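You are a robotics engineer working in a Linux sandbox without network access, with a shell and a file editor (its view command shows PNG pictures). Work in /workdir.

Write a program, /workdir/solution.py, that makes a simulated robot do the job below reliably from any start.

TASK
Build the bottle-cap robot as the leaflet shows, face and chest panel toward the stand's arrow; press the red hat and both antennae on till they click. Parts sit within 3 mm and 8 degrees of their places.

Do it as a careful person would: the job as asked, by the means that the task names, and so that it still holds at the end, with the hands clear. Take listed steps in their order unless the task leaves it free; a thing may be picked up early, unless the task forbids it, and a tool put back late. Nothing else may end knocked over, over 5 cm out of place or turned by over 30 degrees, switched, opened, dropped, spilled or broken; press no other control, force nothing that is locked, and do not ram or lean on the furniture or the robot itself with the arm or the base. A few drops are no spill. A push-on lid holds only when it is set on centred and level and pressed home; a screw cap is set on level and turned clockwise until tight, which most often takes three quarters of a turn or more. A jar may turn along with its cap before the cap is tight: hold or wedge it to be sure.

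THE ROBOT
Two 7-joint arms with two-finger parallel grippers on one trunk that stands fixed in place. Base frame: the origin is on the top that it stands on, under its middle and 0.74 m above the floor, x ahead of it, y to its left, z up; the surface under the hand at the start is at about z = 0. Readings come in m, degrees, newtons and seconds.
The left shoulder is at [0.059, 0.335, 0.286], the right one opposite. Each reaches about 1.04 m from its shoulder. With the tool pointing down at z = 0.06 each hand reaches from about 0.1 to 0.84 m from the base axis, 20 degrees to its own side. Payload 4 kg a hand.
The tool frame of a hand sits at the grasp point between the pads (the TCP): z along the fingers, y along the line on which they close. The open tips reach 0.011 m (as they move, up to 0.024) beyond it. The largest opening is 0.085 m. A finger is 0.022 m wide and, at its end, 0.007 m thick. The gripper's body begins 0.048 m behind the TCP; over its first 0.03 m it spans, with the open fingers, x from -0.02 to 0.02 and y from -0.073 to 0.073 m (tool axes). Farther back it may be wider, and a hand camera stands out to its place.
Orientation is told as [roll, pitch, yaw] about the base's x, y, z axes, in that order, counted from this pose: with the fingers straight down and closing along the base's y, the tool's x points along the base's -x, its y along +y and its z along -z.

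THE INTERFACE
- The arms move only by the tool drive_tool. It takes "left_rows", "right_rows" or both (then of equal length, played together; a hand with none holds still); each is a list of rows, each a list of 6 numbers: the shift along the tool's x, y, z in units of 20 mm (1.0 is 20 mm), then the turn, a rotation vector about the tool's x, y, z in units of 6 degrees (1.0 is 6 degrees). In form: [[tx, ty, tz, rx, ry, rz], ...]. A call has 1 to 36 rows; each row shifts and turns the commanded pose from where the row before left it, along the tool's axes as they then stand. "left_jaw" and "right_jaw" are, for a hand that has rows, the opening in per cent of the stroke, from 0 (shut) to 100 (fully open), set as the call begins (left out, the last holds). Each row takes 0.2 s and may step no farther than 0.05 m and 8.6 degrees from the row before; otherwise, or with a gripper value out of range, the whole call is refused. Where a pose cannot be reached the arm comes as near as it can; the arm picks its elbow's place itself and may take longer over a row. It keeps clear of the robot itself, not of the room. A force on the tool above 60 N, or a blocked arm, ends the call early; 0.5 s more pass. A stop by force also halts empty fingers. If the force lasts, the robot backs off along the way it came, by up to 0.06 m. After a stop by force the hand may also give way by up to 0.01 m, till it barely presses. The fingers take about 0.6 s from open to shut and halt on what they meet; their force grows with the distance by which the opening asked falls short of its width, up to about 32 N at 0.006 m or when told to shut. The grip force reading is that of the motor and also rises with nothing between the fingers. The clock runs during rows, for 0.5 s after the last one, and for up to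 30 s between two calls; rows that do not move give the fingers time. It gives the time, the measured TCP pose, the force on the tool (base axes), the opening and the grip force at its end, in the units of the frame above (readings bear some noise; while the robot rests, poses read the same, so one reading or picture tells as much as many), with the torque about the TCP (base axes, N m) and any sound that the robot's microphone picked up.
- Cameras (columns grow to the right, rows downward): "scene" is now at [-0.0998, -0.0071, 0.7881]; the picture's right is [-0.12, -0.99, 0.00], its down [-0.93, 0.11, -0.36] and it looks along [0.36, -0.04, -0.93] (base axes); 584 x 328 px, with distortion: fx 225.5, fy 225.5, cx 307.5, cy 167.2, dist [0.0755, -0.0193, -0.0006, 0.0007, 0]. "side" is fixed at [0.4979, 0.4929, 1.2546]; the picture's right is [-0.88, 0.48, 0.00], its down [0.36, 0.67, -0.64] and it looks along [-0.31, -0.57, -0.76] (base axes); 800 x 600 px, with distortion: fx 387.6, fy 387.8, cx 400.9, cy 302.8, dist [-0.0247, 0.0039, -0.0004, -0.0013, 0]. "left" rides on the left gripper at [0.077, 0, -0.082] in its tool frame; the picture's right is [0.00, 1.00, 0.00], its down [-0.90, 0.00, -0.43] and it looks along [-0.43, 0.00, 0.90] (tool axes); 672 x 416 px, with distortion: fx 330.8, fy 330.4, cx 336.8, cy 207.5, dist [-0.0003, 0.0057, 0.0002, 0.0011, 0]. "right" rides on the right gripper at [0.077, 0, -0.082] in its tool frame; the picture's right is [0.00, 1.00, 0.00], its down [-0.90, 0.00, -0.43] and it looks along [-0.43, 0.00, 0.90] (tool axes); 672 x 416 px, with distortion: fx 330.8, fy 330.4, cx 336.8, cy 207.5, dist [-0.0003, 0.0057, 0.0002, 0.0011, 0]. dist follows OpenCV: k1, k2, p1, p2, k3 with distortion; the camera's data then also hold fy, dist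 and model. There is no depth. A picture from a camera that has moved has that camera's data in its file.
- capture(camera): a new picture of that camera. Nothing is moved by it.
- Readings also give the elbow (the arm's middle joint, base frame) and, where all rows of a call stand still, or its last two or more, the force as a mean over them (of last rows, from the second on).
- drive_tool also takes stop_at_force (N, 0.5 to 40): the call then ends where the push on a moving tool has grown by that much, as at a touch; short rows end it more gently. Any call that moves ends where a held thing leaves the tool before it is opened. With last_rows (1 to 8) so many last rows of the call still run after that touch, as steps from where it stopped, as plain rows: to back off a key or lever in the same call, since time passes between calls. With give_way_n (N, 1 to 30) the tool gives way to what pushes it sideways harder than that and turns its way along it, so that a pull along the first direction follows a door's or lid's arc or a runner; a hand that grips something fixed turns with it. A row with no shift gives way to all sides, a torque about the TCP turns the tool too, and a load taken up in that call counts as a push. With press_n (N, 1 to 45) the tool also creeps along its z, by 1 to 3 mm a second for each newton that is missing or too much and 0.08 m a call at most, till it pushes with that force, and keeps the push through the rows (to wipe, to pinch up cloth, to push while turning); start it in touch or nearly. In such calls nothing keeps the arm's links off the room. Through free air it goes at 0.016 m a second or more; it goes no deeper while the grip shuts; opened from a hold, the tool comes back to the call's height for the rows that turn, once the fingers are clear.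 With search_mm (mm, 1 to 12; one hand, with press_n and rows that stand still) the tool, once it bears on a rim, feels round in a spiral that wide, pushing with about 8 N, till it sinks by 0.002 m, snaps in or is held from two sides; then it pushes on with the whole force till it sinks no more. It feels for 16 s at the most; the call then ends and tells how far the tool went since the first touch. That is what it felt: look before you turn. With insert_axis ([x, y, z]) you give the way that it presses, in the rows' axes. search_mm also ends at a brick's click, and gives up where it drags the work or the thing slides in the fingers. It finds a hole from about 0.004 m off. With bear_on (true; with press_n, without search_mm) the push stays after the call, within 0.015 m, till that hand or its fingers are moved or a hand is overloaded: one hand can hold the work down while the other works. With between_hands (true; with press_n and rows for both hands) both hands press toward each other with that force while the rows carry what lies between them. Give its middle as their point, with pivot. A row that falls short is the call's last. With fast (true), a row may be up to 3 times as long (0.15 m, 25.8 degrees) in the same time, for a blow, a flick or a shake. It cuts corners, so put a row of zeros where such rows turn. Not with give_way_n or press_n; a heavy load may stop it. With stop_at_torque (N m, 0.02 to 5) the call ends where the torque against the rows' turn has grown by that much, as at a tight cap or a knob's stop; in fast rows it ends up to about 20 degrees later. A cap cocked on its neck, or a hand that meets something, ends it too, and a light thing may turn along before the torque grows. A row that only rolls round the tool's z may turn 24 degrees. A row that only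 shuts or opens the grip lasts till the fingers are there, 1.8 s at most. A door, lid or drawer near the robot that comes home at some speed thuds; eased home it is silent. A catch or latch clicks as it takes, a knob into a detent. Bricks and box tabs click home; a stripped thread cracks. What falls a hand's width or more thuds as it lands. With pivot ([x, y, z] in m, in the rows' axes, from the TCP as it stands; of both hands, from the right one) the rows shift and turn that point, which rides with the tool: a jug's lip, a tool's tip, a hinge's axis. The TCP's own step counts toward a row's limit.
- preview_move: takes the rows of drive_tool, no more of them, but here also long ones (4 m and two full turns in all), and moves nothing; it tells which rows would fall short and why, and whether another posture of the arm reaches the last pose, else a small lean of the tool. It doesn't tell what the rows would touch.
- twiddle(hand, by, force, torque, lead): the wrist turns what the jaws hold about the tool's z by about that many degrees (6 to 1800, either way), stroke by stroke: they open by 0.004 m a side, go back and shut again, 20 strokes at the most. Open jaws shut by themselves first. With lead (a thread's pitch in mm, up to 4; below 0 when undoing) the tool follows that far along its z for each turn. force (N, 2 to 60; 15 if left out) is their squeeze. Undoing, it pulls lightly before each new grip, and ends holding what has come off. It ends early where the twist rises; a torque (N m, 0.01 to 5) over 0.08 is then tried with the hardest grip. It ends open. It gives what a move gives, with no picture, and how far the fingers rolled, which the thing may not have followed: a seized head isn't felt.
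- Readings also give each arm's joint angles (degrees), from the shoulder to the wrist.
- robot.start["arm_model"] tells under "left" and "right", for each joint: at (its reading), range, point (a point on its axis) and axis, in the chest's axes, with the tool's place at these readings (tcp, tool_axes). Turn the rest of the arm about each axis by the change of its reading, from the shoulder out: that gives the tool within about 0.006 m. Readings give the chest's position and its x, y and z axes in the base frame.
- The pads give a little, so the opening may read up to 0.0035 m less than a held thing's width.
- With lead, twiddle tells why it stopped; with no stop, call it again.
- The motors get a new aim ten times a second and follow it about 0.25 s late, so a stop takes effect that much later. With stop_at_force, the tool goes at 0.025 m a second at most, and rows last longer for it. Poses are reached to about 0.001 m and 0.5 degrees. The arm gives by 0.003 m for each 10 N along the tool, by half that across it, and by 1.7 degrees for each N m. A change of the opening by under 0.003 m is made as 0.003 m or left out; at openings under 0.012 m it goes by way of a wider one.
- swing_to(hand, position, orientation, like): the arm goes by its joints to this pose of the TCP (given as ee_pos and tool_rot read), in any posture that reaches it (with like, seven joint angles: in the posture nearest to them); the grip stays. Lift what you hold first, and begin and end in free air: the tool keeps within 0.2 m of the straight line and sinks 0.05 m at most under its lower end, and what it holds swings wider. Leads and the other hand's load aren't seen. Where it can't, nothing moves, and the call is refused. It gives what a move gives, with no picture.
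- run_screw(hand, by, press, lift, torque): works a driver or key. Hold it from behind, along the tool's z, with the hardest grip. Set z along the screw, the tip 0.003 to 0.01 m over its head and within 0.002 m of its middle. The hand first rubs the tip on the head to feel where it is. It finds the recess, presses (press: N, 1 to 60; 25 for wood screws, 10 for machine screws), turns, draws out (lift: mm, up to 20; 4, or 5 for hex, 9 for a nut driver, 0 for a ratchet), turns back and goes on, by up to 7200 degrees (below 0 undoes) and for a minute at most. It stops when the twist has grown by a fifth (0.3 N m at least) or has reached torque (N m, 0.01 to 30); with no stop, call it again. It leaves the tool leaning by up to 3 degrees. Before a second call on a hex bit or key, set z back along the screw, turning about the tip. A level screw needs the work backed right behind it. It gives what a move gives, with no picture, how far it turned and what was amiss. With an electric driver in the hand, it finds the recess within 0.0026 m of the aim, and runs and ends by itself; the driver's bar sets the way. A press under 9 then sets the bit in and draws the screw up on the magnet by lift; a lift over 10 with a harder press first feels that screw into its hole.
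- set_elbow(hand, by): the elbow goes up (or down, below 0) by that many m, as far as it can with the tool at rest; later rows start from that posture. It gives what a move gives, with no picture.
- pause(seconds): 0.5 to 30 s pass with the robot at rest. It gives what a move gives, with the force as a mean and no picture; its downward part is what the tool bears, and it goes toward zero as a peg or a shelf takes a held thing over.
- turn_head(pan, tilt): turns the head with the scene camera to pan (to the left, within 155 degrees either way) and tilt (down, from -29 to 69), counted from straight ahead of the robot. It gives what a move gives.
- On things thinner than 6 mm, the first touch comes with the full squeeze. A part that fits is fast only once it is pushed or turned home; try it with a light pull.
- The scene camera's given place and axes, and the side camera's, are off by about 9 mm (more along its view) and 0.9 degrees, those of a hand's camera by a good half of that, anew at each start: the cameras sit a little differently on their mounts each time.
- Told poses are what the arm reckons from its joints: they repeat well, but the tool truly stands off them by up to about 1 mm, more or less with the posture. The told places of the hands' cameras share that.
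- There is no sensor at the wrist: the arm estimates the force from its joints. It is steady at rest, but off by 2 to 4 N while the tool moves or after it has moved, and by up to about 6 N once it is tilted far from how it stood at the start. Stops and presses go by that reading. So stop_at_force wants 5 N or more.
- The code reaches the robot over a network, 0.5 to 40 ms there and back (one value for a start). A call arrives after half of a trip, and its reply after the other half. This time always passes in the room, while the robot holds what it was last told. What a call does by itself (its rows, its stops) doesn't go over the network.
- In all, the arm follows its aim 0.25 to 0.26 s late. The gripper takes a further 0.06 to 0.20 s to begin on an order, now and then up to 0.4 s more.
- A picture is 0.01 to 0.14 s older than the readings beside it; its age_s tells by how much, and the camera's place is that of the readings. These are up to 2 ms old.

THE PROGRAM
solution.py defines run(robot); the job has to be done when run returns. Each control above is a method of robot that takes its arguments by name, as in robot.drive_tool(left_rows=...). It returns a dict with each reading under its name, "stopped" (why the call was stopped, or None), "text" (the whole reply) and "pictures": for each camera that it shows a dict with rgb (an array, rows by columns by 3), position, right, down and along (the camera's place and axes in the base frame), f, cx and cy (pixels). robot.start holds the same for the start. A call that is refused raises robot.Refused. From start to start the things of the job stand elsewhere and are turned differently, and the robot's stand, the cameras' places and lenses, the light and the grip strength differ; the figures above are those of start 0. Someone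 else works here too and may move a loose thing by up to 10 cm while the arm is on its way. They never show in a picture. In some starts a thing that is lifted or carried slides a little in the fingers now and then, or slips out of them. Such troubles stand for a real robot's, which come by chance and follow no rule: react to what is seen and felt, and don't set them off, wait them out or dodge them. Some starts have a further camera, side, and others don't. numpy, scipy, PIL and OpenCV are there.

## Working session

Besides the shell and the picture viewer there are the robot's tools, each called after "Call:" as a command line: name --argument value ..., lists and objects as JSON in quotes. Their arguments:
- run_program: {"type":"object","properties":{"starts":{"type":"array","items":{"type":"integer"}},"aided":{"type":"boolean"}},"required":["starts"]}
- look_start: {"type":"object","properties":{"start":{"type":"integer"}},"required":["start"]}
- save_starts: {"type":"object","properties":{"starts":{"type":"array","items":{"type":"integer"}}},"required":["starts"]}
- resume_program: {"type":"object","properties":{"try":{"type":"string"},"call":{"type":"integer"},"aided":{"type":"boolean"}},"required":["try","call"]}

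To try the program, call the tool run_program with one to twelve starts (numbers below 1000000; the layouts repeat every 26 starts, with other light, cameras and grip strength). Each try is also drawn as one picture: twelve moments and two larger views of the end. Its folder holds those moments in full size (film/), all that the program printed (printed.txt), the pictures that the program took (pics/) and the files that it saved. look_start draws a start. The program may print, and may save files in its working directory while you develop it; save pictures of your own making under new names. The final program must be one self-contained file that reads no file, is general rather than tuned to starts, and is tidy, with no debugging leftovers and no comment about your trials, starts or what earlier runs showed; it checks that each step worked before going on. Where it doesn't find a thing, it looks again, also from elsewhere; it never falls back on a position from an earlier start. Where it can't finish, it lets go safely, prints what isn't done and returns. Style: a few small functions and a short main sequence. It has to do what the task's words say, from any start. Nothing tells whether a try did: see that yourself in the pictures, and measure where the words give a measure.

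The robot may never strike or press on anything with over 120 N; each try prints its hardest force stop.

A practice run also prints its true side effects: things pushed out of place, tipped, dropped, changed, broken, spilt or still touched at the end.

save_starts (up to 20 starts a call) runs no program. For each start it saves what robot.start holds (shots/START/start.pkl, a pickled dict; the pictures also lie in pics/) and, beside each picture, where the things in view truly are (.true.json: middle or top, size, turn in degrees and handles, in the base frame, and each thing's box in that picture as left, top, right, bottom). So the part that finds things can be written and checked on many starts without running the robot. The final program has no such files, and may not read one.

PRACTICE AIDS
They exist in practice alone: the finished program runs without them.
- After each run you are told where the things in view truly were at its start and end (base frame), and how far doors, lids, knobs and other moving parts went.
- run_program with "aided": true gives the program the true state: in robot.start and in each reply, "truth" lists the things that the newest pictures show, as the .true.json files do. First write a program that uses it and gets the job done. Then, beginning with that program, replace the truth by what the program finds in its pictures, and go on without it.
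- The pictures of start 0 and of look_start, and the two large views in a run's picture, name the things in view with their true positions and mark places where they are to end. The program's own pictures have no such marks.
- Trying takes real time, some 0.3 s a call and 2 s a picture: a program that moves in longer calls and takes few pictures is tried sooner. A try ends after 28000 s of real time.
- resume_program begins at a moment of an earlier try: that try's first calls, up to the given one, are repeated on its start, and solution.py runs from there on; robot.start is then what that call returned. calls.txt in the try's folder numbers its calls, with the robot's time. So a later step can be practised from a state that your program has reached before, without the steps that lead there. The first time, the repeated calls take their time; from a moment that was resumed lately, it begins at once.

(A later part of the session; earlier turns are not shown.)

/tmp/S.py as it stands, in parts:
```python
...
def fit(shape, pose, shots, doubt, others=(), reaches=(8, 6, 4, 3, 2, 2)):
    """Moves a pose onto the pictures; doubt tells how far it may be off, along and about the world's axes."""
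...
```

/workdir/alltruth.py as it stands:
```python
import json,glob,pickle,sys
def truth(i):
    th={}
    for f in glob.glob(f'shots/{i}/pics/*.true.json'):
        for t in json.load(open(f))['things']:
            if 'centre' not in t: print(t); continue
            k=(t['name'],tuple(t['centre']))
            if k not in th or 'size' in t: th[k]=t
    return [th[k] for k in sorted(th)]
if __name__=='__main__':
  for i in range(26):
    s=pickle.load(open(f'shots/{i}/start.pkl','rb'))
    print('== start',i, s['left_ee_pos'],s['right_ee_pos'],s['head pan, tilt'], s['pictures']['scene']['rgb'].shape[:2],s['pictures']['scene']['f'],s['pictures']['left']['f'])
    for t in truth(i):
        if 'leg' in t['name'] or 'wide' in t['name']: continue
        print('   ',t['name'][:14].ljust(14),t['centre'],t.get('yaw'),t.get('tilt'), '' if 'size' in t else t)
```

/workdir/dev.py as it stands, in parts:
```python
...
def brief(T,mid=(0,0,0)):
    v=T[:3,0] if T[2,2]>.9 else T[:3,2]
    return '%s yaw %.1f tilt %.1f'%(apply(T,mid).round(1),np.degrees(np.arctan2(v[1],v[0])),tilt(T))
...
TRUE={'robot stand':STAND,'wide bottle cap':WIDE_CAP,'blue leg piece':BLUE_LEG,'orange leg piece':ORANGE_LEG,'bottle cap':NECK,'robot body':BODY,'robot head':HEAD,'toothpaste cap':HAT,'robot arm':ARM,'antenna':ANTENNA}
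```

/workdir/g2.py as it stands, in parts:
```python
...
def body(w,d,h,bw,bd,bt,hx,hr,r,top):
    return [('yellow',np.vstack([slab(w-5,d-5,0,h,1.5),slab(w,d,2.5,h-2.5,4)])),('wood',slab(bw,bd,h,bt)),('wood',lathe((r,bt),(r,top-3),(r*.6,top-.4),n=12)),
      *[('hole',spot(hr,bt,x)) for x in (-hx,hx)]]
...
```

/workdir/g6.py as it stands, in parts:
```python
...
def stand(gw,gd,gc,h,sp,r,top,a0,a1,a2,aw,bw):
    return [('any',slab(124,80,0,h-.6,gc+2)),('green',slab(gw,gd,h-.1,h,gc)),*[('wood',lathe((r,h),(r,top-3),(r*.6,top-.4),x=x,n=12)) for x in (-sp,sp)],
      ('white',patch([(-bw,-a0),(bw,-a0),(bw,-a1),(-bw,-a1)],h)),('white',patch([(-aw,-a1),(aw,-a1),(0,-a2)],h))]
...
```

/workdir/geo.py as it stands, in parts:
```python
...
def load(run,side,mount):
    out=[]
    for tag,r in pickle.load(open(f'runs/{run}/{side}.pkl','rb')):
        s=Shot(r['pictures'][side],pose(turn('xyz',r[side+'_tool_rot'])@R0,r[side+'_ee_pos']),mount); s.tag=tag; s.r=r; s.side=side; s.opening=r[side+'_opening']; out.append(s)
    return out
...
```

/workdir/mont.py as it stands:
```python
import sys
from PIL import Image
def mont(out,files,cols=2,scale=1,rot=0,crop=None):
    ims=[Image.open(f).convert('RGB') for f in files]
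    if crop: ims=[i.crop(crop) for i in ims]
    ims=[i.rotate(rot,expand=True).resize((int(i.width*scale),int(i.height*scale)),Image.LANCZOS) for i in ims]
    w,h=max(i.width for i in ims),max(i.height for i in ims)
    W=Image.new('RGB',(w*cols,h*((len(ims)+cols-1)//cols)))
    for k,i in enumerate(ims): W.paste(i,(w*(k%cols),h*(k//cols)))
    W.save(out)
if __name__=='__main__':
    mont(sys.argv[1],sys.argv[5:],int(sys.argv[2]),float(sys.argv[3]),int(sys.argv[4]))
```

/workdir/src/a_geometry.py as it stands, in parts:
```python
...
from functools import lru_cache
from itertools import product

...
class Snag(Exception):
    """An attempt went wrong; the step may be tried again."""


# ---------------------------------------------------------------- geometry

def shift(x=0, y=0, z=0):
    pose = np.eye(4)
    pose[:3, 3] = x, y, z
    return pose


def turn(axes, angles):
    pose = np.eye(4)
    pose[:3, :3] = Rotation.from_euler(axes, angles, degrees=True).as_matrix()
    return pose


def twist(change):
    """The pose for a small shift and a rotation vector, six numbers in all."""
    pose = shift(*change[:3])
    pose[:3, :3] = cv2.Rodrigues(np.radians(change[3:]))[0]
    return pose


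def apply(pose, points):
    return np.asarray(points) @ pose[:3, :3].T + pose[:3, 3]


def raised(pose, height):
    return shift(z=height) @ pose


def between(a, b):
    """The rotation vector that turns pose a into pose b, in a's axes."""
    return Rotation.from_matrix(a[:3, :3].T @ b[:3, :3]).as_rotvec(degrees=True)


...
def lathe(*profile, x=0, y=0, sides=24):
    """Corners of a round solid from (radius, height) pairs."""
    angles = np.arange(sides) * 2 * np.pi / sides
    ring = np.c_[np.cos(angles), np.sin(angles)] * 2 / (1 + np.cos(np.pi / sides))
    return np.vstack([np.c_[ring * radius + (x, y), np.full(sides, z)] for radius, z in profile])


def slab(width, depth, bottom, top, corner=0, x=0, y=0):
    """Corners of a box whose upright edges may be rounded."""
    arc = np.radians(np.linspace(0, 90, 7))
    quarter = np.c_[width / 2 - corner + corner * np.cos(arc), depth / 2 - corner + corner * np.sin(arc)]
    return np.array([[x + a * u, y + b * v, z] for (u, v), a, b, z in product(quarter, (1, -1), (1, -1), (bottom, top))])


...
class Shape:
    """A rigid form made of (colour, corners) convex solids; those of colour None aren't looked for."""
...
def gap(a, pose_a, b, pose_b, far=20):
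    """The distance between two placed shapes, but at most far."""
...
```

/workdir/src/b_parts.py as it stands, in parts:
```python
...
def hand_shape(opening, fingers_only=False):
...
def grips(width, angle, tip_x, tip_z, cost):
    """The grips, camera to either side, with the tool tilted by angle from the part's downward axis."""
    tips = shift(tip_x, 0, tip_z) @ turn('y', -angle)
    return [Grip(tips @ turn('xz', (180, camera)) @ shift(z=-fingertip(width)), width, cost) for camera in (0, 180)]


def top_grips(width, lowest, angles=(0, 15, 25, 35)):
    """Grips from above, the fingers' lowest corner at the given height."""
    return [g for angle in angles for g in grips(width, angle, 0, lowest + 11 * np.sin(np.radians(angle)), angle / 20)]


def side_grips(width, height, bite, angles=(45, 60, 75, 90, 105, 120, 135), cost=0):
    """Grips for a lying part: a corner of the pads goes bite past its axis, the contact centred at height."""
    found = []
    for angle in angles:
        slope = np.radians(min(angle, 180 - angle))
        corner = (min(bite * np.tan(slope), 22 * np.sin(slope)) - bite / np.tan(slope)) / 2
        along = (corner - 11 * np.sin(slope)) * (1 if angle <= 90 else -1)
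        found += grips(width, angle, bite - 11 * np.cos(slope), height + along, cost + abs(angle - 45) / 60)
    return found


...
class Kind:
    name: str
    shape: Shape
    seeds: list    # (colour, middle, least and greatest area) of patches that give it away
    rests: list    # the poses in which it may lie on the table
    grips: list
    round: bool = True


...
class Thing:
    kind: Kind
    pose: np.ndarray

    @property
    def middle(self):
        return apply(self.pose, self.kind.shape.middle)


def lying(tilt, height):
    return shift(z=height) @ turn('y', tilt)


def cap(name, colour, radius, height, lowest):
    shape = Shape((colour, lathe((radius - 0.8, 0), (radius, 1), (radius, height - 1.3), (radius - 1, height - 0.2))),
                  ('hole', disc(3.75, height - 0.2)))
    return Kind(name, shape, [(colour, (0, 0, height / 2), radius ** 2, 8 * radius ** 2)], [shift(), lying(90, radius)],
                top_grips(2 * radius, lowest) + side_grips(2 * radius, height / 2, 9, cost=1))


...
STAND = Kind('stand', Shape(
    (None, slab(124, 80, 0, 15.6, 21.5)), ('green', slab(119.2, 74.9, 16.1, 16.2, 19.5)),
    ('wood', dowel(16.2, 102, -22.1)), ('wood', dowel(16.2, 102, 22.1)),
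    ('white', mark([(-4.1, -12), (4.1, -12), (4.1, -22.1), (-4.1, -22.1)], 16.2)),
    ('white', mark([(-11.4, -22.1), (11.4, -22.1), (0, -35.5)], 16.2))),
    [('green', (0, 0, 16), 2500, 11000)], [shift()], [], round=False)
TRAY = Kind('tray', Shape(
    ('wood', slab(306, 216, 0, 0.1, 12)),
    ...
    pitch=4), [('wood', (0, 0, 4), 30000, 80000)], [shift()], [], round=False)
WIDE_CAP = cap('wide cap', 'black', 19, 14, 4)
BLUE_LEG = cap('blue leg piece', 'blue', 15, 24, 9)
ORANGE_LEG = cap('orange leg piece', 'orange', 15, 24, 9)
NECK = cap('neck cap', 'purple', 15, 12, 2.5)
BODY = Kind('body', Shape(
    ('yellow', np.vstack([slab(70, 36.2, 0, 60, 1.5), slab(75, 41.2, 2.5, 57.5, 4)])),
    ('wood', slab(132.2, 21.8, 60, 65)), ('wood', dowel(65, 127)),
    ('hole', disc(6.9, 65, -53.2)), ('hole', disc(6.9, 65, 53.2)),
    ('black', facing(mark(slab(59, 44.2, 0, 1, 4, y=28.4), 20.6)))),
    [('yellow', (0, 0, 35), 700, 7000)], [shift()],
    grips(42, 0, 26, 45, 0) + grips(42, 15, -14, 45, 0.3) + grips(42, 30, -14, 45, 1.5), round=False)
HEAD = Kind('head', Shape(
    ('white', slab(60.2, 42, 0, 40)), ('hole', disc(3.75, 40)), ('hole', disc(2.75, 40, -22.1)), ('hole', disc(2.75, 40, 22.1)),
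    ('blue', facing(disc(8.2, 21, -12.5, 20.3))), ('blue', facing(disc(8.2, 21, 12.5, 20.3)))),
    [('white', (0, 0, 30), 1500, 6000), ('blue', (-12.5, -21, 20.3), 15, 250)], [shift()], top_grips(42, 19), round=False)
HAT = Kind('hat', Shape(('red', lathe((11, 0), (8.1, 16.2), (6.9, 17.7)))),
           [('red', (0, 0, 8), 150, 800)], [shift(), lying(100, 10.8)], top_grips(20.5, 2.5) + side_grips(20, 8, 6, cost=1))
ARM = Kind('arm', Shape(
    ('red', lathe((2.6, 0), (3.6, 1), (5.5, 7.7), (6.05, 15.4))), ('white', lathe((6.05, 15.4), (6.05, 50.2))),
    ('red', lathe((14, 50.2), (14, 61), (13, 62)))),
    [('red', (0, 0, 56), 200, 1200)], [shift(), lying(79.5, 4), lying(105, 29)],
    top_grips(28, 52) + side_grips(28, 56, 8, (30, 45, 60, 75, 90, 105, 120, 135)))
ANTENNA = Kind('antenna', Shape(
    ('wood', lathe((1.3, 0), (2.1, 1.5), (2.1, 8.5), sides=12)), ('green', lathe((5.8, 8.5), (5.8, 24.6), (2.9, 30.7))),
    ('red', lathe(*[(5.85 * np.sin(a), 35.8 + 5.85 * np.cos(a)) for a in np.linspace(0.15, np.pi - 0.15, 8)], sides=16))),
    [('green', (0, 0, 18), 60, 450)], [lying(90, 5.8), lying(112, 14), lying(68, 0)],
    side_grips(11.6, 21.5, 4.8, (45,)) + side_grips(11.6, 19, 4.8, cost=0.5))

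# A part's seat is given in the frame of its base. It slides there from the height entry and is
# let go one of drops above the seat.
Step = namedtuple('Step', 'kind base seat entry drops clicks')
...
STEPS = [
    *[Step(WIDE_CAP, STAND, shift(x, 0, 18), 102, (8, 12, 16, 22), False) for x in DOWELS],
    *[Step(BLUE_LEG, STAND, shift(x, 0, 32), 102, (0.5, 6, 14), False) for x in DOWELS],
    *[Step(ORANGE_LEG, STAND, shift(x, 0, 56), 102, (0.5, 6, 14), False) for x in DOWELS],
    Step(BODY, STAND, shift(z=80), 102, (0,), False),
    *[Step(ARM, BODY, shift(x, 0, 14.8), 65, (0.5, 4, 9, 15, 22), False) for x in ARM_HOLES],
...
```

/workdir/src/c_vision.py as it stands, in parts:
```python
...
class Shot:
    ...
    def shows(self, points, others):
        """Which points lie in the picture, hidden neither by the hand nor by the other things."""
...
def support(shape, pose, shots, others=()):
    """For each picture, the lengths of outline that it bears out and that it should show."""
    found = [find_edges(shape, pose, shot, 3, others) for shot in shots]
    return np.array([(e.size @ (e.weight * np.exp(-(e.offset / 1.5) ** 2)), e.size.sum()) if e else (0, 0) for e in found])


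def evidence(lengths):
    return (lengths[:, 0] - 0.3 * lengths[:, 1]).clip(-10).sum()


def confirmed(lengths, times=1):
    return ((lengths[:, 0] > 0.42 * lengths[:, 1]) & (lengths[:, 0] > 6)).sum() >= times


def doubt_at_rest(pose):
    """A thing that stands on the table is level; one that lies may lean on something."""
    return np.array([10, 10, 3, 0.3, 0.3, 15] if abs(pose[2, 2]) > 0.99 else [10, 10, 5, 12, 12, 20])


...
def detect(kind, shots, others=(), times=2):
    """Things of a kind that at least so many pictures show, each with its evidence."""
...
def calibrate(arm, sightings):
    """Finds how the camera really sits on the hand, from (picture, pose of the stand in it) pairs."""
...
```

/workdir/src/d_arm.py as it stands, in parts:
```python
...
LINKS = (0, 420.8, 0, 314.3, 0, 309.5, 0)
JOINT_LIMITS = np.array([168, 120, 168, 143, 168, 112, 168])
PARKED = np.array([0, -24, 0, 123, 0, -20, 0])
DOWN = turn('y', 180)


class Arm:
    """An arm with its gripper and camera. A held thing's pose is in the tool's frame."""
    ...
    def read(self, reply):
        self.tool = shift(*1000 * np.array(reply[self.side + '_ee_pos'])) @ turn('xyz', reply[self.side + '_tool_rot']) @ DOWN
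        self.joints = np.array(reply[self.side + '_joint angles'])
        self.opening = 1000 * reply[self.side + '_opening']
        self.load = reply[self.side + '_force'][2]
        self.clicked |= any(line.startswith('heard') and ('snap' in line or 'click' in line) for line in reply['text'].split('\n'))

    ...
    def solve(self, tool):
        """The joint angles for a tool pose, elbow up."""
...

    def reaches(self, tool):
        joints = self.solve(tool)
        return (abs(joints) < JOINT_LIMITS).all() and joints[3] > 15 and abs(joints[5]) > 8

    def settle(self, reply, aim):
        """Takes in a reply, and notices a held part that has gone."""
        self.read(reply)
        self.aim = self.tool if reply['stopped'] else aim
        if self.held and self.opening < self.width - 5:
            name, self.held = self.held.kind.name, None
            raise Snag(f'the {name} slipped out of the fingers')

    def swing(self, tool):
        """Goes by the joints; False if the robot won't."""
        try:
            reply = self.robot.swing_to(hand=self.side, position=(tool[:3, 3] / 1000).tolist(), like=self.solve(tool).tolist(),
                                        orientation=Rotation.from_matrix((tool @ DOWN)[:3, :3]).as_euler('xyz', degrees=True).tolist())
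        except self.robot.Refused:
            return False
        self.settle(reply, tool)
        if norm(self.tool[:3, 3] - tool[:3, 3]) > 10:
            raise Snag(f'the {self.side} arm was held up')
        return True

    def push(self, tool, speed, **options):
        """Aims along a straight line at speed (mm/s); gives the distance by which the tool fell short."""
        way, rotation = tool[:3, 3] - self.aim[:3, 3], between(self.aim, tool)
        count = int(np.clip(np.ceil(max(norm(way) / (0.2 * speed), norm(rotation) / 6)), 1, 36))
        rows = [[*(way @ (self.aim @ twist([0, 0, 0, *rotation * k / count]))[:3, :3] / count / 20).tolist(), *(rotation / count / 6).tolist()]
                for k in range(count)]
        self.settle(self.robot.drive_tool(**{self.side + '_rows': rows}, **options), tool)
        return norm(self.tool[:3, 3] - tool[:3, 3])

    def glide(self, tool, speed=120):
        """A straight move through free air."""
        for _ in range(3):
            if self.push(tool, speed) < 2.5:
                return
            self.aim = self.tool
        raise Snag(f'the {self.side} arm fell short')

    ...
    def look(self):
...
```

```bash
cd /workdir && python3 -c "
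from alltruth import truth
import numpy as np
for i in range(26):
    T=truth(i); g=lambda n:[t for t in T if t['name']==n]
    L=[t['centre'] for t in T if t['name'] in('blue leg piece','orange leg piece','wide bottle cap','bottle cap')]
    L=np.array(L)*1000
    print(i,len([t for t in T if t['name']!='robot leaflet']),'left parts x',L[:,0].min(),L[:,0].max(),'y',L[:,1].min(),L[:,1].max(),'stand',[(t['centre'][:2],t['yaw']) for t in g('robot stand')],'body',[(t['centre'][:2],t['yaw']) for t in g('robot body')], 'leaf',[(t['centre'][:2]) for t in g('robot leaflet')])
"; ls runs/008_start0 runs/008_start0/pics | head -40; head -30 runs/008_start0/calls.txt | cut -c1-200
```

```text
0 15 left parts x 224.0 328.0 y 162.0 372.0 stand [([0.308, 0.037], 0.0)] body [([0.332, -0.235], -89.0)] leaf [[0.571, -0.265]]
1 15 left parts x 218.0 374.0 y 13.0 240.0 stand [([0.336, -0.161], -168.0)] body [([0.382, -0.353], -90.0)] leaf [[0.602, -0.404]]
2 15 left parts x 259.0 360.0 y 16.0 226.0 stand [([0.346, -0.179], 165.0)] body [([0.382, -0.353], -90.0)] leaf [[0.625, -0.454]]
3 16 left parts x 197.0 303.0 y -28.0 181.0 stand [([0.269, -0.198], 35.0)] body [([0.332, -0.403], -90.0)] leaf []
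4 15 left parts x 191.0 309.0 y -28.0 181.0 stand [([0.271, -0.184], 164.0)] body [([0.332, -0.403], -90.0)] leaf [[0.558, -0.433]]
5 15 left parts x 189.0 305.0 y 179.0 393.0 stand [([0.324, 0.041], 161.0)] body [([0.332, -0.203], -90.0)] leaf [[0.508, -0.283]]
6 15 left parts x 230.0 334.0 y -7.0 203.0 stand [([0.284, -0.183], 166.0)] body [([0.342, -0.424], -96.0)] leaf [[0.538, -0.521]]
7 15 left parts x 241.0 344.0 y 189.0 398.0 stand [([0.298, 0.049], 146.0)] body [([0.339, -0.228], -93.0)] leaf [[0.531, -0.225]]
8 15 left parts x 276.0 376.0 y 20.0 230.0 stand [([0.394, -0.166], -28.0)] body [([0.389, -0.363], -89.0)] leaf [[0.609, -0.408]]
9 15 left parts x 192.0 312.0 y -7.0 209.0 stand [([0.285, -0.173], 23.0)] body [([0.338, -0.413], -93.0)] leaf [[0.54, -0.424]]
10 15 left parts x 225.0 327.0 y -16.0 194.0 stand [([0.256, -0.214], 20.0)] body [([0.343, -0.427], -93.0)] leaf [[0.55, -0.515]]
11 15 left parts x 193.0 325.0 y 168.0 375.0 stand [([0.233, 0.01], -59.0)] body [([0.332, -0.203], -90.0)] leaf [[0.535, -0.267]]
12 9 left parts x 196.0 196.0 y 183.0 183.0 stand [([0.317, -0.212], 115.0)] body [([0.337, -0.419], -93.0)] leaf [[0.534, -0.468]]
13 15 left parts x 235.0 334.0 y 192.0 402.0 stand [([0.213, 0.046], -19.0)] body [([0.332, -0.203], -90.0)] leaf [[0.539, -0.215]]
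14 15 left parts x 208.0 330.0 y 166.0 383.0 stand [([0.283, 0.025], 23.0)] body [([0.332, -0.203], -90.0)] leaf [[0.55, -0.264]]
15 15 left parts x 212.0 326.0 y 181.0 391.0 stand [([0.229, 0.003], 137.0)] body [([0.333, -0.203], -91.0)] leaf [[0.544, -0.225]]
16 15 left parts x 223.0 333.0 y 188.0 398.0 stand [([0.26, 0.037], -148.0)] body [([0.344, -0.215], -93.0)] leaf [[0.563, -0.301]]
17 16 left parts x 205.0 313.0 y -4.0 206.0 stand [([0.297, -0.185], 76.0)] body [([0.332, -0.403], -90.0)] leaf []
18 15 left parts x 208.0 325.0 y -9.0 206.0 stand [([0.297, -0.189], 2.0)] body [([0.335, -0.411], -91.0)] leaf [[0.573, -0.428]]
19 15 left parts x 260.0 381.0 y 36.0 253.0 stand [([0.362, -0.172], 33.0)] body [([0.382, -0.353], -90.0)] leaf [[0.577, -0.401]]
20 15 left parts x 208.0 314.0 y -28.0 182.0 stand [([0.345, -0.185], 129.0)] body [([0.332, -0.403], -90.0)] leaf [[0.537, -0.404]]
21 15 left parts x 211.0 333.0 y -4.0 213.0 stand [([0.345, -0.184], -76.0)] body [([0.332, -0.403], -90.0)] leaf [[0.549, -0.415]]
22 15 left parts x 218.0 325.0 y -1.0 209.0 stand [([0.263, -0.214], 35.0)] body [([0.332, -0.403], -90.0)] leaf [[0.528, -0.445]]
23 15 left parts x 176.0 322.0 y -4.0 221.0 stand [([0.282, -0.188], -91.0)] body [([0.332, -0.403], -90.0)] leaf [[0.548, -0.473]]
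24 15 left parts x 206.0 334.0 y 183.0 402.0 stand [([0.305, 0.038], -157.0)] body [([0.332, -0.203], -90.0)] leaf [[0.542, -0.258]]
25 15 left parts x 214.0 320.0 y -20.0 190.0 stand [([0.31, -0.187], -51.0)] body [([0.332, -0.403], -90.0)] leaf [[0.559, -0.484]]
runs/008_start0:
calls.txt
film
film.png
left.pkl
pics
printed.txt
right.pkl
solution.py

runs/008_start0/pics:
000_left.json
000_left.png
000_right.json
000_right.png
000_scene.json
000_scene.png
000_side.json
000_side.png
037_left.json
037_left.png
045_left.json
045_left.png
054_left.json
054_left.png
058_left.json
058_left.png
067_left.json
067_left.png
075_left.json
075_left.png
084_left.json
084_left.png
088_left.json
088_left.png
096_left.json
096_left.png
104_left.json
104_left.png
113_left.json
1 9.0 s swing_to
2 16.4 s swing_to
3 19.1 s swing_to
4 21.2 s drive_tool
5 22.3 s drive_tool
6 23.4 s pause
7 25.9 s drive_tool
8 27.0 s pause
9 27.7 s drive_tool
10 29.6 s drive_tool
11 30.3 s drive_tool
12 31.4 s pause
13 33.9 s drive_tool
14 35.0 s pause
15 35.7 s drive_tool
16 37.6 s drive_tool
17 38.3 s drive_tool
18 39.4 s pause
19 41.9 s drive_tool
20 43.0 s pause
21 43.8 s drive_tool
22 45.3 s drive_tool
23 46.8 s swing_to
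24 47.9 s drive_tool
25 48.6 s drive_tool
26 49.5 s drive_tool
27 51.4 s drive_tool
28 52.5 s pause
29 52.5 s capture
30 53.9 s drive_tool
```

```bash
cd /workdir && python3 mont.py v/a.png 4 0.55 0 shots/{1,2,3,4,5,6,7,8,9,10,11,13}/pics/000_scene.png 2>&1 | tail -2; ls shots/1/pics
```

```text
000_left.json
000_left.png
000_left.true.json
000_right.json
000_right.png
000_right.true.json
000_scene.json
000_scene.png
000_scene.true.json
000_side.json
000_side.png
000_side.true.json
```

View /workdir/v/a.png

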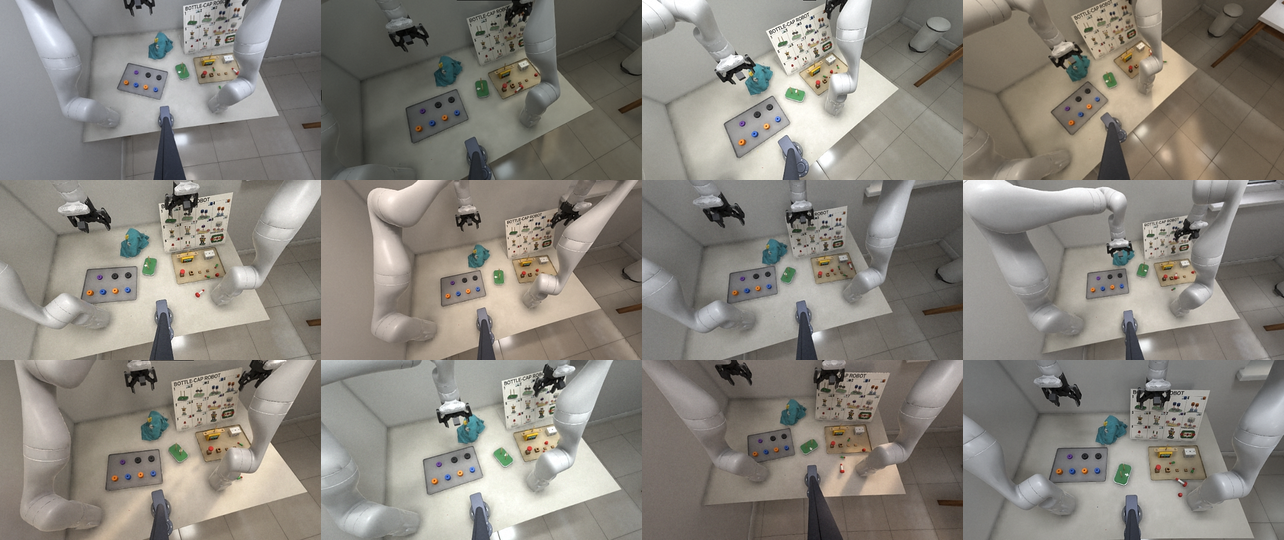

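```bash
cd /workdir && ls src && sed -n 1,400p src/c_vision.py | grep -n "^def \|^class "
```

```text
a_geometry.py
b_parts.py
c_vision.py
d_arm.py
8:def colour_cast(rgb):
17:def sample(image, pixels):
22:class Shot:
79:def expect(shape, pose, shot, others):
92:def colour_match(colours, shot, pixels):
100:def find_edges(shape, pose, shot, reach, others):
120:def misses(edges, pixels, reach):
126:def improve(misfit, guess):
133:def fit(shape, pose, shots, doubt, others=(), reaches=(8, 6, 4, 3, 2, 2)):
148:def support(shape, pose, shots, others=()):
154:def evidence(lengths):
158:def confirmed(lengths, times=1):
162:def doubt_at_rest(pose):
167:def patches(shot, colour, height, least, most):
178:def likeness(shape, pose, shot, slips):
189:def guesses(kind, shot):
206:def detect(kind, shots, others=(), times=2):
222:def calibrate(arm, sightings):
```

```bash
cd /workdir && python3 - <<'EOF'
p='src/b_parts.py'; s=open(p).read()
a=s.index('def top_grips'); b=s.index('def side_grips')
s=s[:a]+'''def top_grips(width, lowest, angles=(0, 15, 25, 35)):
    """Grips from above, the fingers' lowest corner at the given height."""
    return [g for angle in angles for g in grips(width, angle, min(angle, 5), lowest + 11 * np.sin(np.radians(angle)), angle / 20)]


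def both_ways(found):
    return found + [grip._replace(pose=turn('z', 180) @ grip.pose) for grip in found]


'''+s[b:]
s=s.replace('''    seeds: list    # (colour, middle, least and greatest area) of patches that give it away
    rests: list    # the poses in which it may lie on the table
    grips: list
    round: bool = True
''','''    seeds: list = ()    # (colour, middle, least and greatest area) of patches that give it away
    rests: list = ()    # the poses in which it may lie on the table, the steadiest first
    grips: list = ()
    round: bool = False
''')
s=s.replace('''    @property
    def middle(self):
        return apply(self.pose, self.kind.shape.middle)
''','''    @property
    def middle(self):
        return apply(self.pose, self.kind.shape.middle)

    @property
    def heights(self):
        return apply(self.pose, self.kind.shape.corners)[:, 2]
''')
s=s.replace("side_grips(2 * radius, height / 2, 9, cost=1))","side_grips(2 * radius, height / 2, 9, cost=1), round=True)")
s=s.replace("[shift()], [], round=False)","[shift()])")
a=s.index("TRAY = Kind"); b=s.index("WIDE_CAP = cap")
s=s[:a]+'''BLOCKS = [slab(side, side, 4, top, x=x, y=-55) for x, side, top in ((-115, 23.3, 28), (-55, 23.3, 28), (0, 15.7, 15.7), (50.5, 15.7, 15.7))]
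TRAY = Kind('tray', Shape(('wood', slab(306, 216, 13.4, 13.5, 12)), *[('wood', block) for block in BLOCKS], pitch=4),
            [('wood', (0, 0, 4), 20000, 80000)], [shift()])
'''+s[b:]
s=s.replace("    grips(42, 0, 26, 45, 0) + grips(42, 15, -14, 45, 0.3) + grips(42, 30, -14, 45, 1.5), round=False)",
            "    both_ways(grips(42, 0, 26, 45, 0.5) + grips(42, 15, -14, 45, 0.3) + grips(42, 30, -14, 45, 1.5)))")
s=s.replace("[shift()], top_grips(42, 19), round=False)","[shift()], both_ways(top_grips(42, 19)))")
s=s.replace("top_grips(20.5, 2.5) + side_grips(20, 8, 6, cost=1))","top_grips(20.5, 2.5) + side_grips(20, 8, 6, cost=1), round=True)")
s=s.replace("[shift(), lying(79.5, 4), lying(105, 29)]","[lying(79.5, 4), lying(105, 29), shift()]")
s=s.replace("(30, 45, 60, 75, 90, 105, 120, 135)))","(30, 45, 60, 75, 90, 105, 120, 135)), round=True)")
s=s.replace("side_grips(11.6, 19, 4.8, cost=0.5))","side_grips(11.6, 19, 4.8, cost=0.5), round=True)")
s=s.replace("102, (8, 12, 16, 22), False)","102, (0.5, 6, 12, 16, 22), False)")
open(p,'w').write(s)

p='src/d_arm.py'; s=open(p).read()
s=s.replace("DOWN = turn('y', 180)\n","DOWN = turn('y', 180)\nLIMBS = [Shape((None, lathe((52, -length), (52, 45), sides=12)), pitch=20) for length in LINKS[1:4:2]]\n")
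a=s.index("    def reaches"); b=s.index("    def settle")
s=s[:a]+'''    def strain(self, tool):
        """A cost for nearing the joints' limits; infinite beyond them."""
        joints = self.solve(tool)
        spare = min(*(JOINT_LIMITS - abs(joints)), joints[3] - 20, abs(joints[5]) - 8)
        return np.inf if spare < 0 else max(0, 1 - spare / 15) ** 2 + abs(joints[4]) / 200

    def bulk(self, joints, opening=None):
        """The placed shapes of upper arm, forearm, hand and what it holds."""
        frames = self.frames(joints)
        shapes = [*zip(LIMBS, frames[2:5:2]), (hand_shape(round(opening or self.opening)), frames[-1])]
        return shapes + ([(self.held.kind.shape, frames[-1] @ self.held.pose)] if self.held and not opening else [])

'''+s[b:]
a=s.index("    def swing"); b=s.index("    def push")
s=s[:a]+'''    def swing(self, goal):
        """Goes by the joints to a tool pose, in arcs short enough to stay near their chords."""
        end = self.solve(goal)
        for joints in np.linspace(self.joints, end, 2 + int(abs(end - self.joints)[:6].max() // 55))[1:]:
            tool = self.frames(joints)[-1]
            try:
                reply = self.robot.swing_to(hand=self.side, position=(tool[:3, 3] / 1000).tolist(), like=joints.tolist(),
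                                            orientation=Rotation.from_matrix((tool @ DOWN)[:3, :3]).as_euler('xyz', degrees=True).tolist())
            except self.robot.Refused as refusal:
                raise Snag(f'the {self.side} arm will not go there: {refusal}')
            self.settle(reply, tool)
            if norm(self.tool[:3, 3] - tool[:3, 3]) > 10:
                raise Snag(f'the {self.side} arm was held up')

'''+s[b:]
open(p,'w').write(s)
EOF
cat > src/e_bench.py <<'EOF'
# ---------------------------------------------------------------- the workplace

def fixture(pose, *solids, pitch=25):
    return Thing(Kind('fixture', Shape(*[(None, corners) for corners in solids], pitch=pitch)), pose)


def around_tray(pose):
    """The tray's rim and blocks, and the leaflet and the wall behind it."""
    if pose[0, 1] < 0:
        pose = pose @ turn('z', 180)
    pose = shift(*pose[:2, 3]) @ turn('z', np.degrees(np.arctan2(pose[1, 0], pose[0, 0])))
    rim = [slab(306, 4, 0, 14, y=y) for y in (-106, 106)] + [slab(4, 216, 0, 14, x=x) for x in (-151, 151)]
    leaflet = np.array([[x, y, z] for x in (-360, 260) for y, z in ((128, 0), (224, 275), (380, 275), (380, 0))])
    return [fixture(pose, *rim, *BLOCKS, pitch=4), fixture(pose, leaflet), fixture(shift(pose[0, 3] + 400), slab(50, 1800, 0, 900))]


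def side_wall(y):
    return fixture(shift(200, y + 25), slab(1000, 50, 0, 900))


def clearance(shapes, obstacles):
    return min(gap(*shape, *obstacle) for shape in shapes for obstacle in obstacles)


def bottom(shapes):
    return min(apply(pose, shape.corners)[:, 2].min() for shape, pose in shapes)


class Bench:
    """What stands where, and how the arms get about among it and look at it."""

    def __init__(self, robot):
        self.arms = [Arm(robot, 'right'), Arm(robot, 'left')]
        self.loose, self.built, self.scenery = [], [], []
        self.trunk = [fixture(shift(60, y), lathe((56, 0), (56, 340), sides=16), pitch=8) for y in (-330, 330)]
        self.trunk.append(fixture(shift(), np.vstack([slab(90, 90, 0, 1, x=-30), slab(90, 120, 850, 851, x=-100)])))
        self.wall = side_wall(450)
        self.ceiling = 280   # what hasn't been seen may reach this high
        self.last_seen, self.failed = {}, []

    def things(self, but=None):
        return [thing for thing in self.loose + self.built if thing is not but]

    def other(self, arm):
        return self.arms[arm is self.arms[0]]

    def obstacles(self, arm, but=None, parked=True):
        other = self.other(arm)
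        placed = [(thing.kind.shape, thing.pose) for thing in (*self.things(but), *self.scenery, *self.trunk, self.wall)]
        return placed + other.bulk(PARKED if parked else other.joints, 85)

    def room(self, arm, joints, obstacles):
        """The free space round the forearm, the hand and what it holds."""
        shapes = arm.bulk(joints)[1:]
        return min(clearance(shapes, obstacles), bottom(shapes[1:]) - self.ceiling + 10)

    def use(self, arm):
        """Parks the other arm, high and out of the way."""
        other = self.other(arm)
        if abs(other.joints - PARKED).max() > 5:
            self.go(other, other.frames(PARKED)[-1])
        return arm

    def route(self, arm, goal, obstacles):
        """Poses above both ends of a move, between which a swing is clear."""
        def over(tool, level):
            lifts = np.arange(level - tool[2, 3], 0, -15)
            return next((raised(tool, lift) for lift in lifts if arm.strain(raised(tool, lift)) < np.inf), tool)
        best = -np.inf, None, None
        for level in np.arange(min(arm.tool[2, 3], goal[2, 3]), 460, 25):
            start, end = over(arm.tool, level), over(goal, level)
            first, last = arm.joints if start is arm.tool else arm.solve(start), arm.solve(end)
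            least = np.inf
            for joints in np.linspace(first, last, 3 + int(max(abs(last - first) / (2, 2, 3, 2, 4, 4, 8)))):
                least = min(least, self.room(arm, joints, obstacles))
                if least <= best[0]:
                    break
            if least > best[0]:
                best = least, start, end
            if least > 15:
                break
        if best[0] < 2:
            raise Snag(f'the {arm.side} arm has no free way')
        return best[1:]

    def go(self, arm, goal):
        """Moves the tool to a pose, straight if that is short and clear, else over the top."""
        obstacles = self.obstacles(arm, parked=False)
        way, rotation = goal[:3, 3] - arm.tool[:3, 3], between(arm.tool, goal)
        line = [shift(*way * part) @ arm.tool @ twist([0, 0, 0, *rotation * part]) for part in np.linspace(0, 1, 12)[1:]]
        if norm(way) > 180 or norm(rotation) > 12 or any(arm.strain(t) == np.inf or self.room(arm, arm.solve(t), obstacles) < 4 for t in line):
            start, end = self.route(arm, goal, obstacles)
            if start is not arm.tool:
                arm.glide(start)
            arm.swing(end)
            if end is goal:
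                return
        arm.glide(goal)

    def look_from(self, arm, options):
        """A picture from the cheapest of the (cost, tool pose) options that is free, as a list."""
        obstacles = self.obstacles(arm)
        for cost, tool in sorted(((cost + arm.strain(tool), tool) for cost, tool in options), key=lambda option: option[0]):
            if cost < np.inf and self.room(arm, arm.solve(tool), obstacles) > 10:
                self.go(self.use(arm), tool)
                return [arm.look()]
        return []

    def view(self, arm, target, distance, yaw):
        """A picture of a point; at yaw 180 the camera looks toward its own shoulder."""
        bearing = np.degrees(np.arctan2(*(target[:2] - arm.shoulder[:2])[::-1]))
        options = []
        for swivel, lean, way, scale in product((0, -25, 25), (0, 15, 30), range(0, 360, 60), (1, 1.15, 1.4)):
            tool = turn('z', bearing + yaw + swivel) @ turn('ZYZ', (way, lean, -way)) @ DOWN
            tool[:3, 3] = target - apply(tool @ arm.mount, (0, 0, distance * scale))
            options.append((abs(swivel) / 30 + lean / 20 + 4 * (scale - 1), tool))
        return self.look_from(arm, options)

    def peek(self, arm, tool, side):
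        """A picture past the fingers, from beside a tool pose, of what lies ahead of it."""
        return self.look_from(arm, [(lift / 40 + abs(back - 50) / 30 + abs(aside - 35) / 25, raised(tool @ shift(-back, side * aside, -25), lift))
                                    for lift, back, aside in product((0, 15, 30, 50, 80, 120), (50, 25, 0), (35, 15))])

    def missing(self, kind):
        held = [arm.held for arm in self.arms if arm.held]
        return sum(step.kind is kind for step in STEPS) - sum(thing.kind is kind for thing in self.things() + held)

    def review(self, shots, wanted=None):
        """Brings the loose parts up to date with pictures, and looks in them for the missing ones."""
        found = []
        for thing in list(self.loose):
            shape, others = thing.kind.shape, self.things(thing)
            pose = fit(shape, thing.pose, shots, doubt_at_rest(thing.pose), others, (12, 8, 5, 3, 2))
            lengths = support(shape, pose, shots, others)
            in_view = sum(shot.shows(apply(thing.pose, shape.skin), others).mean() > 0.7 for shot in shots)
            if in_view > 1 or (in_view and not confirmed(lengths)):
                self.loose.remove(thing)
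                self.last_seen[thing.kind] = thing.middle
                if confirmed(lengths, 2):
                    found.append((evidence(lengths), Thing(thing.kind, pose)))
        self.admit(found + (detect(wanted, shots, self.built) if wanted else []))
        for kind in PARTS:
            if self.missing(kind):
                self.admit(detect(kind, shots, self.things()))

    def admit(self, found):
        """Takes in things by the weight of their evidence, unless their place or number is taken."""
        for _, thing in sorted(found, key=lambda pair: -pair[0]):
            if self.missing(thing.kind) and all(gap(thing.kind.shape, thing.pose, t.kind.shape, t.pose) > -2.5 for t in self.things()):
                self.loose.append(thing)

    def sweep(self, near):
        """Pairs of pictures of ever farther places, starting near a point."""
        places = [near, *[np.array([x, y, 10]) for x in (110, 260, 410) for y in range(-620, 500, 160)]]
        for place in sorted(places, key=lambda place: norm(place - near)):
            for arm in sorted(self.arms, key=lambda arm: norm(arm.shoulder - place)):
                shots = [] if self.other(arm).held else [shot for yaw in (220, 140, 60) for shot in self.view(arm, place, 330, yaw)]
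                if len(shots) > 1:
                    yield shots
                    break

    def find(self, kind):
        """The loose parts of a kind, searched for if none is known."""
        sweep = self.sweep(self.last_seen.get(kind, self.built[0].middle))
        while not any(thing.kind is kind for thing in self.loose):
            shots = next(sweep, None)
            if not shots:
                raise Lost(f'no {kind.name} is to be seen')
            self.review(shots)
        return [thing for thing in self.loose if thing.kind is kind]

    def sight(self, kind, shots):
        """The best sighting of the stand or the tray in any one picture."""
        for shots in chain([shots], self.sweep(np.array([300, -200, 10]))):
            found = [pair for shot in shots for pair in detect(kind, [shot], times=1)]
            if found:
                return max(found, key=lambda pair: pair[0])[1]
        raise Lost(f'the {kind.name} is not to be seen')

    def survey(self):
        """Looks over the table with both hands, and calibrates their cameras on the stand."""
        shots = []
        for arm, bearings in zip(self.arms[::-1], ((0, -30, -60), (60, 30, 0, -35, -70))):
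            for bearing in bearings:
                shots += self.view(arm, apply(shift(*arm.shoulder[:2]) @ turn('z', bearing), (270, 0, 0)), 420, 180)
        self.built = [self.sight(STAND, shots)]
        self.scenery = around_tray(self.sight(TRAY, shots).pose)
        self.ceiling = 140
        for arm in self.arms:
            close = [shot for yaw in (320, 250, 180, 110, 40) for shot in self.view(arm, apply(self.built[0].pose, (0, 0, 20)), 270, yaw)]
            sightings = [(shot, found[0][1].pose) for shot in close for found in [detect(STAND, [shot], times=1)] if found]
            if len(sightings) < 3:
                raise Lost('the stand is not to be seen from near')
            self.built[0].pose = calibrate(arm, sightings)
            shots += close
        self.tray = self.sight(TRAY, shots).pose
        self.scenery = around_tray(fit(TRAY.shape, self.tray, shots, doubt_at_rest(self.tray)))
        self.review(shots)
        self.wall = side_wall(max([450] + [thing.middle[1] + 190 for thing in self.loose]))
        self.ceiling = 14


EOF
python3 - <<'EOF'
p='/workdir/src/a_geometry.py'; s=open(p).read()
s=s.replace("from itertools import product","from itertools import chain, product")
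s=s.replace('''    """An attempt went wrong; the step may be tried again."""
''','''    """An attempt went wrong; the step may be tried again."""


class Lost(Exception):
    """The job cannot go on."""
''')
open(p,'w').write(s)
p='/workdir/src/b_parts.py'; s=open(p).read()
s=s.replace("\n# A part's seat is given","PARTS = [BODY, HEAD, ARM, WIDE_CAP, BLUE_LEG, ORANGE_LEG, NECK, HAT, ANTENNA]\n\n# A part's seat is given")
open(p,'w').write(s)
EOF
cat > src/z_dev.py <<'EOF'


# ---- development only
import pickle as _pk, time as _tm, sys as _sys, traceback as _tb
np.set_printoptions(suppress=True, precision=2, linewidth=200)
_LOG = []; _ST = {'bench': None, 't': 0, 'calls': 0}
def _b(T, mid=(0, 0, 0)):
    v = T[:3, 0] if abs(T[2, 2]) > .9 else T[:3, 2]
    return '%s yaw %.1f tilt %.1f' % (apply(T, mid).round(1), np.degrees(np.arctan2(v[1], v[0])), np.degrees(np.arccos(np.clip(T[2, 2], -1, 1))))
def _p(*a): print('[%d %.0fs]' % (_ST['calls'], _ST['t']), *a, flush=True)
def _dump(ts): return [(t.kind.name, t.pose.copy()) for t in ts]
def _wrap(owner, name, after=None, before=None):
    old = getattr(owner, name) if not isinstance(owner, dict) else owner[name]
    def new(*a, **k):
        if before: before(*a, **k)
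        r = old(*a, **k)
        if after: after(r, *a, **k)
        return r
    if isinstance(owner, dict): owner[name] = new
    else: setattr(owner, name, new)
def _shot(_, shot, picture, arm):
    b = _ST['bench']; shot.n = len(_LOG)
    pic = {k: v for k, v in picture.items() if k != 'rgb'}; pic['png'] = cv2.imencode('.png', picture['rgb'])[1]
    stack = [f.name for f in _tb.extract_stack() if f.name not in ('new', '_shot', '<listcomp>', 'look')][-5:]
    _LOG.append(dict(pic=pic, side=arm.side, tool=arm.tool.copy(), opening=arm.opening, mount=arm.mount.copy(), casts=list(arm.casts), call=_ST['calls'],
                     held=_dump([arm.held]) if arm.held else [], loose=_dump(b.loose), built=_dump(b.built), stack=stack))
_wrap(Shot, '__init__', _shot)
_wrap(Bench, '__init__', lambda r, b, *a: _ST.update(bench=b))
def _reviewed(r, b, shots, wanted=None):
    _p('review', [s.n for s in shots], wanted and wanted.name, 'missing', [k.name for k in PARTS if b.missing(k)])
    for t in b.loose:
        if not wanted or t.kind is wanted:
            l = support(t.kind.shape, t.pose, shots, b.things(t)); print('      ', t.kind.name, _b(t.pose, t.kind.shape.middle), 'sup %.2f/%.0f' % (l[:, 0].sum() / (l[:, 1].sum() + 1e-9), l[:, 1].sum()))
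_wrap(Bench, 'review', _reviewed)
_wrap(globals(), 'calibrate', lambda r, arm, s: _p('calibrated', arm.side, len(s), arm.mount[:3, 3], 'stand', _b(r)))
_wrap(Bench, 'survey', lambda r, b: _p('tray', _b(b.scenery[0].pose)))
_wrap(Snag, '__init__', lambda r, e, *a: _p('SNAG', *a))
class _Spy:
    def __init__(s, robot): s._r = robot; s.start = robot.start; s.Refused = robot.Refused; s.trace = []
    def __getattr__(s, name):
        def call(**k):
            r = getattr(s._r, name)(**k)
            _ST['calls'] += 1; _ST['t'] = r.get('time', _ST['t'])
            heard = [l for l in r['text'].split('\n') if l.startswith('heard')]
            if heard or r['stopped']: _p('   ', name, heard, r['stopped'])
            s.trace.append((name, k, {a: v for a, v in r.items() if a != 'pictures'}))
            return r
        return call
def _traced(job):
    def run(robot):
        spy = _Spy(robot); t = _tm.process_time()
        try: job(spy)
        except Exception: print(_tb.format_exc())
        _p('END cpu %.0f pictures %d' % (_tm.process_time() - t, len(_LOG)))
        _pk.dump(dict(shots=_LOG, trace=spy.trace, built=_dump(_ST['bench'].built)), open('log.pkl', 'wb'))
    return run
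EOF
cat > build.sh <<'EOF'
#!/bin/bash
# build.sh [extra file]: development build
cd /workdir; cat src/[a-y]_*.py src/z_dev.py $1 > solution.py; echo "run = _traced(run)" >> solution.py; python3 -m py_compile solution.py
EOF
chmod +x build.sh
cat > x_survey.py <<'EOF'
def run(robot):
    Bench(robot).survey()
EOF
./build.sh x_survey.py
cat > sim.py <<'EOF'
"""kinematic stand-in for the robot (no pictures) to test routes and plans"""
from dev import *
from alltruth import truth
class Kin:
    class Refused(Exception): pass
    def __init__(s,i):
        s.start=pickle.load(open('shots/%d/start.pkl'%i,'rb')); s.r=dict(s.start); s.arms={k:Arm(s,k) for k in ('left','right')}; s.t=0
        s.pose={k:a.tool for k,a in s.arms.items()}
    def set(s,k,T,q=None):
        s.pose[k]=T; s.r=dict(s.r); s.r[k+'_ee_pos']=T[:3,3]/1000; s.r[k+'_tool_rot']=Rotation.from_matrix((T@DOWN)[:3,:3]).as_euler('xyz',degrees=True)
        s.r[k+'_joint angles']=s.arms[k].solve(T) if q is None else q; s.r['stopped']=None; return s.r
    def swing_to(s,hand,position,orientation,like):
        s.t+=1+abs(np.array(like)-s.r[hand+'_joint angles']).max()/20
        return s.set(hand,shift(*1000*np.array(position))@turn('xyz',orientation)@DOWN,np.array(like))
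    def drive_tool(s,**k):
        h='left' if 'left_rows' in k else 'right'; T=s.pose[h]
        for r in k[h+'_rows']: T=T@twist(np.array(r)*[20,20,20,6,6,6]); s.t+=.2
        if h+'_jaw' in k: s.r[h+'_opening']=k[h+'_jaw']*.00085
        s.t+=.5; return s.set(h,T)
    def pause(s,seconds): s.t+=seconds; s.r['stopped']=None; return s.r
    def capture(s,camera): return s.start
def true_things(i):
    out=[]
    for t in truth(i):
        if t['name'] in TRUE:
            K=TRUE[t['name']]; R=turn('z',t['yaw'])@turn('x',-t['tilt']) if t['tilt'] else turn('z',t['yaw'])
            out.append(Thing(K,shift(*1000*np.array(t['centre']))@R@shift(*-K.shape.middle)))
    return out
EOF
cat > t3.py <<'EOF'
from sim import *
for i in range(0,26,3):
    R=Kin(i); b=Bench(R); t=time.time(); n=[]
    for arm,bs in zip(b.arms[::-1], ((0, -30, -60), (60, 30, 0, -35, -70))):
        for bearing in bs:
            sh=b.view(arm, apply(shift(*arm.shoulder[:2]) @ turn('z', bearing), (270, 0, 0)), 420, 180); n.append(len(sh))
            if i==0: print(brief(arm.tool),arm.joints)
    T=true_things(i); b.built=[x for x in T if x.kind is STAND]; body=[x for x in T if x.kind is BODY][0]
    b.scenery=around_tray(body.pose@shift(62,-47)); b.ceiling=140
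    for arm in b.arms:
        for yaw in (320, 250, 180, 110, 40):
            n.append(len(b.view(arm, apply(b.built[0].pose, (0, 0, 20)), 270, yaw)))
            if i==0: print(brief(arm.tool),arm.joints)
    print(i,n,round(R.t),round(time.time()-t,1))
print([(x.kind.name,brief(x.pose,x.kind.shape.middle)) for x in true_things(0) if x.kind in (ARM,ANTENNA)])
EOF
python3 t3.py
```

```text
[433.5 330.3 296.8] yaw -180.0 tilt 180.0 [-0.04 10.06  0.   97.3   0.   72.65  0.04]
[383.6 143.5 296.8] yaw 150.0 tilt 180.0 [29.96 10.06  0.   97.3   0.   72.65  0.04]
[247.    6.7 296.8] yaw 120.0 tilt 180.0 [59.96 10.06  0.   97.3  -0.   72.65  0.04]
[246.7  -6.  296.8] yaw -120.0 tilt 180.0 [60.04 10.12 -0.   97.22 -0.   72.66 -0.04]
[ 383.7 -142.8  296.8] yaw -150.0 tilt 180.0 [30.04 10.12 -0.   97.22 -0.   72.66 -0.04]
[ 433.9 -329.7  296.8] yaw -180.0 tilt 180.0 [ 0.04 10.12 -0.   97.22 -0.   72.66 -0.04]
[ 366.5 -544.3  296.8] yaw 145.0 tilt 180.0 [-34.96  10.12  -0.    97.22  -0.    72.66  -0.04]
[ 188.2 -681.3  296.8] yaw 110.0 tilt 180.0 [-69.96  10.12  -0.    97.22  -0.    72.66  -0.04]
[270.3  26.1 181.6] yaw 2.4 tilt 180.0 [ 59.44  22.18  -0.   103.7    0.    54.12 136.51]
[284.8  68.7 181.6] yaw -80.1 tilt 180.0 [60.58 27.24 -0.   95.23  0.   57.53 65.37]
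[329.9  69.6 181.6] yaw -71.9 tilt 180.0 [55.97 30.08 -0.   90.24 -0.   59.67 -0.01]
[346.1  27.6 181.6] yaw 166.0 tilt 180.0 [ 51.33  27.26  -0.    95.19  -0.    57.55 -65.38]
[312.2  -2.1 181.6] yaw 74.5 tilt 180.0 [  52.44   22.2    -0.    103.67   -0.     54.13 -136.49]
[307.6  76.  181.6] yaw -89.8 tilt 180.0 [  45.73   15.49    0.    114.06   -0.     50.44 -135.97]
[344.5  50.7 181.6] yaw -159.8 tilt 180.0 [ 44.47  20.51   0.   106.41  -0.    53.08 -64.72]
[333.4   7.4 181.6] yaw 130.2 tilt 180.0 [ 49.73  23.25   0.   101.97   0.    54.78   0.03]
[288.8   3.  181.6] yaw 81.6 tilt 180.0 [ 55.01  20.55   0.   106.34   0.    53.11  64.74]
[269.5  43.4 181.6] yaw 24.6 tilt 180.0 [ 53.83  15.53   0.   114.01   0.    50.46 135.93]
0 [1, 1, 1, 1, 1, 1, 1, 1, 1, 1, 1, 1, 1, 1, 1, 1, 1, 1] 124 1.4
3 [1, 1, 1, 1, 1, 1, 1, 1, 1, 1, 1, 1, 1, 1, 1, 1, 1, 1] 118 1.2
6 [1, 1, 1, 1, 1, 1, 1, 1, 1, 1, 1, 1, 1, 1, 1, 1, 1, 1] 120 1.1
9 [1, 1, 1, 1, 1, 1, 1, 1, 1, 1, 1, 1, 1, 1, 1, 1, 1, 1] 121 1.1
12 [1, 1, 1, 1, 1, 1, 1, 1, 1, 1, 1, 1, 1, 1, 1, 1, 1, 1] 118 1.2Traceback (most recent call last):
  File "/workdir/t3.py", line 6, in <module>
    sh=b.view(arm, apply(shift(*arm.shoulder[:2]) @ turn('z', bearing), (270, 0, 0)), 420, 180); n.append(len(sh))
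  File "/tmp/S.py", line 779, in view
    return self.look_from(arm, options)
           ~~~~~~~~~~~~~~^^^^^^^^^^^^^^
  File "/tmp/S.py", line 767, in look_from
    self.go(self.use(arm), tool)
    ~~~~~~~^^^^^^^^^^^^^^^^^^^^^
  File "/tmp/S.py", line 754, in go
    start, end = self.route(arm, goal, obstacles)
                 ~~~~~~~~~~^^^^^^^^^^^^^^^^^^^^^^
  File "/tmp/S.py", line 745, in route
    raise Snag(f'the {arm.side} arm has no free way')
S.Snag: the left arm has no free way
```

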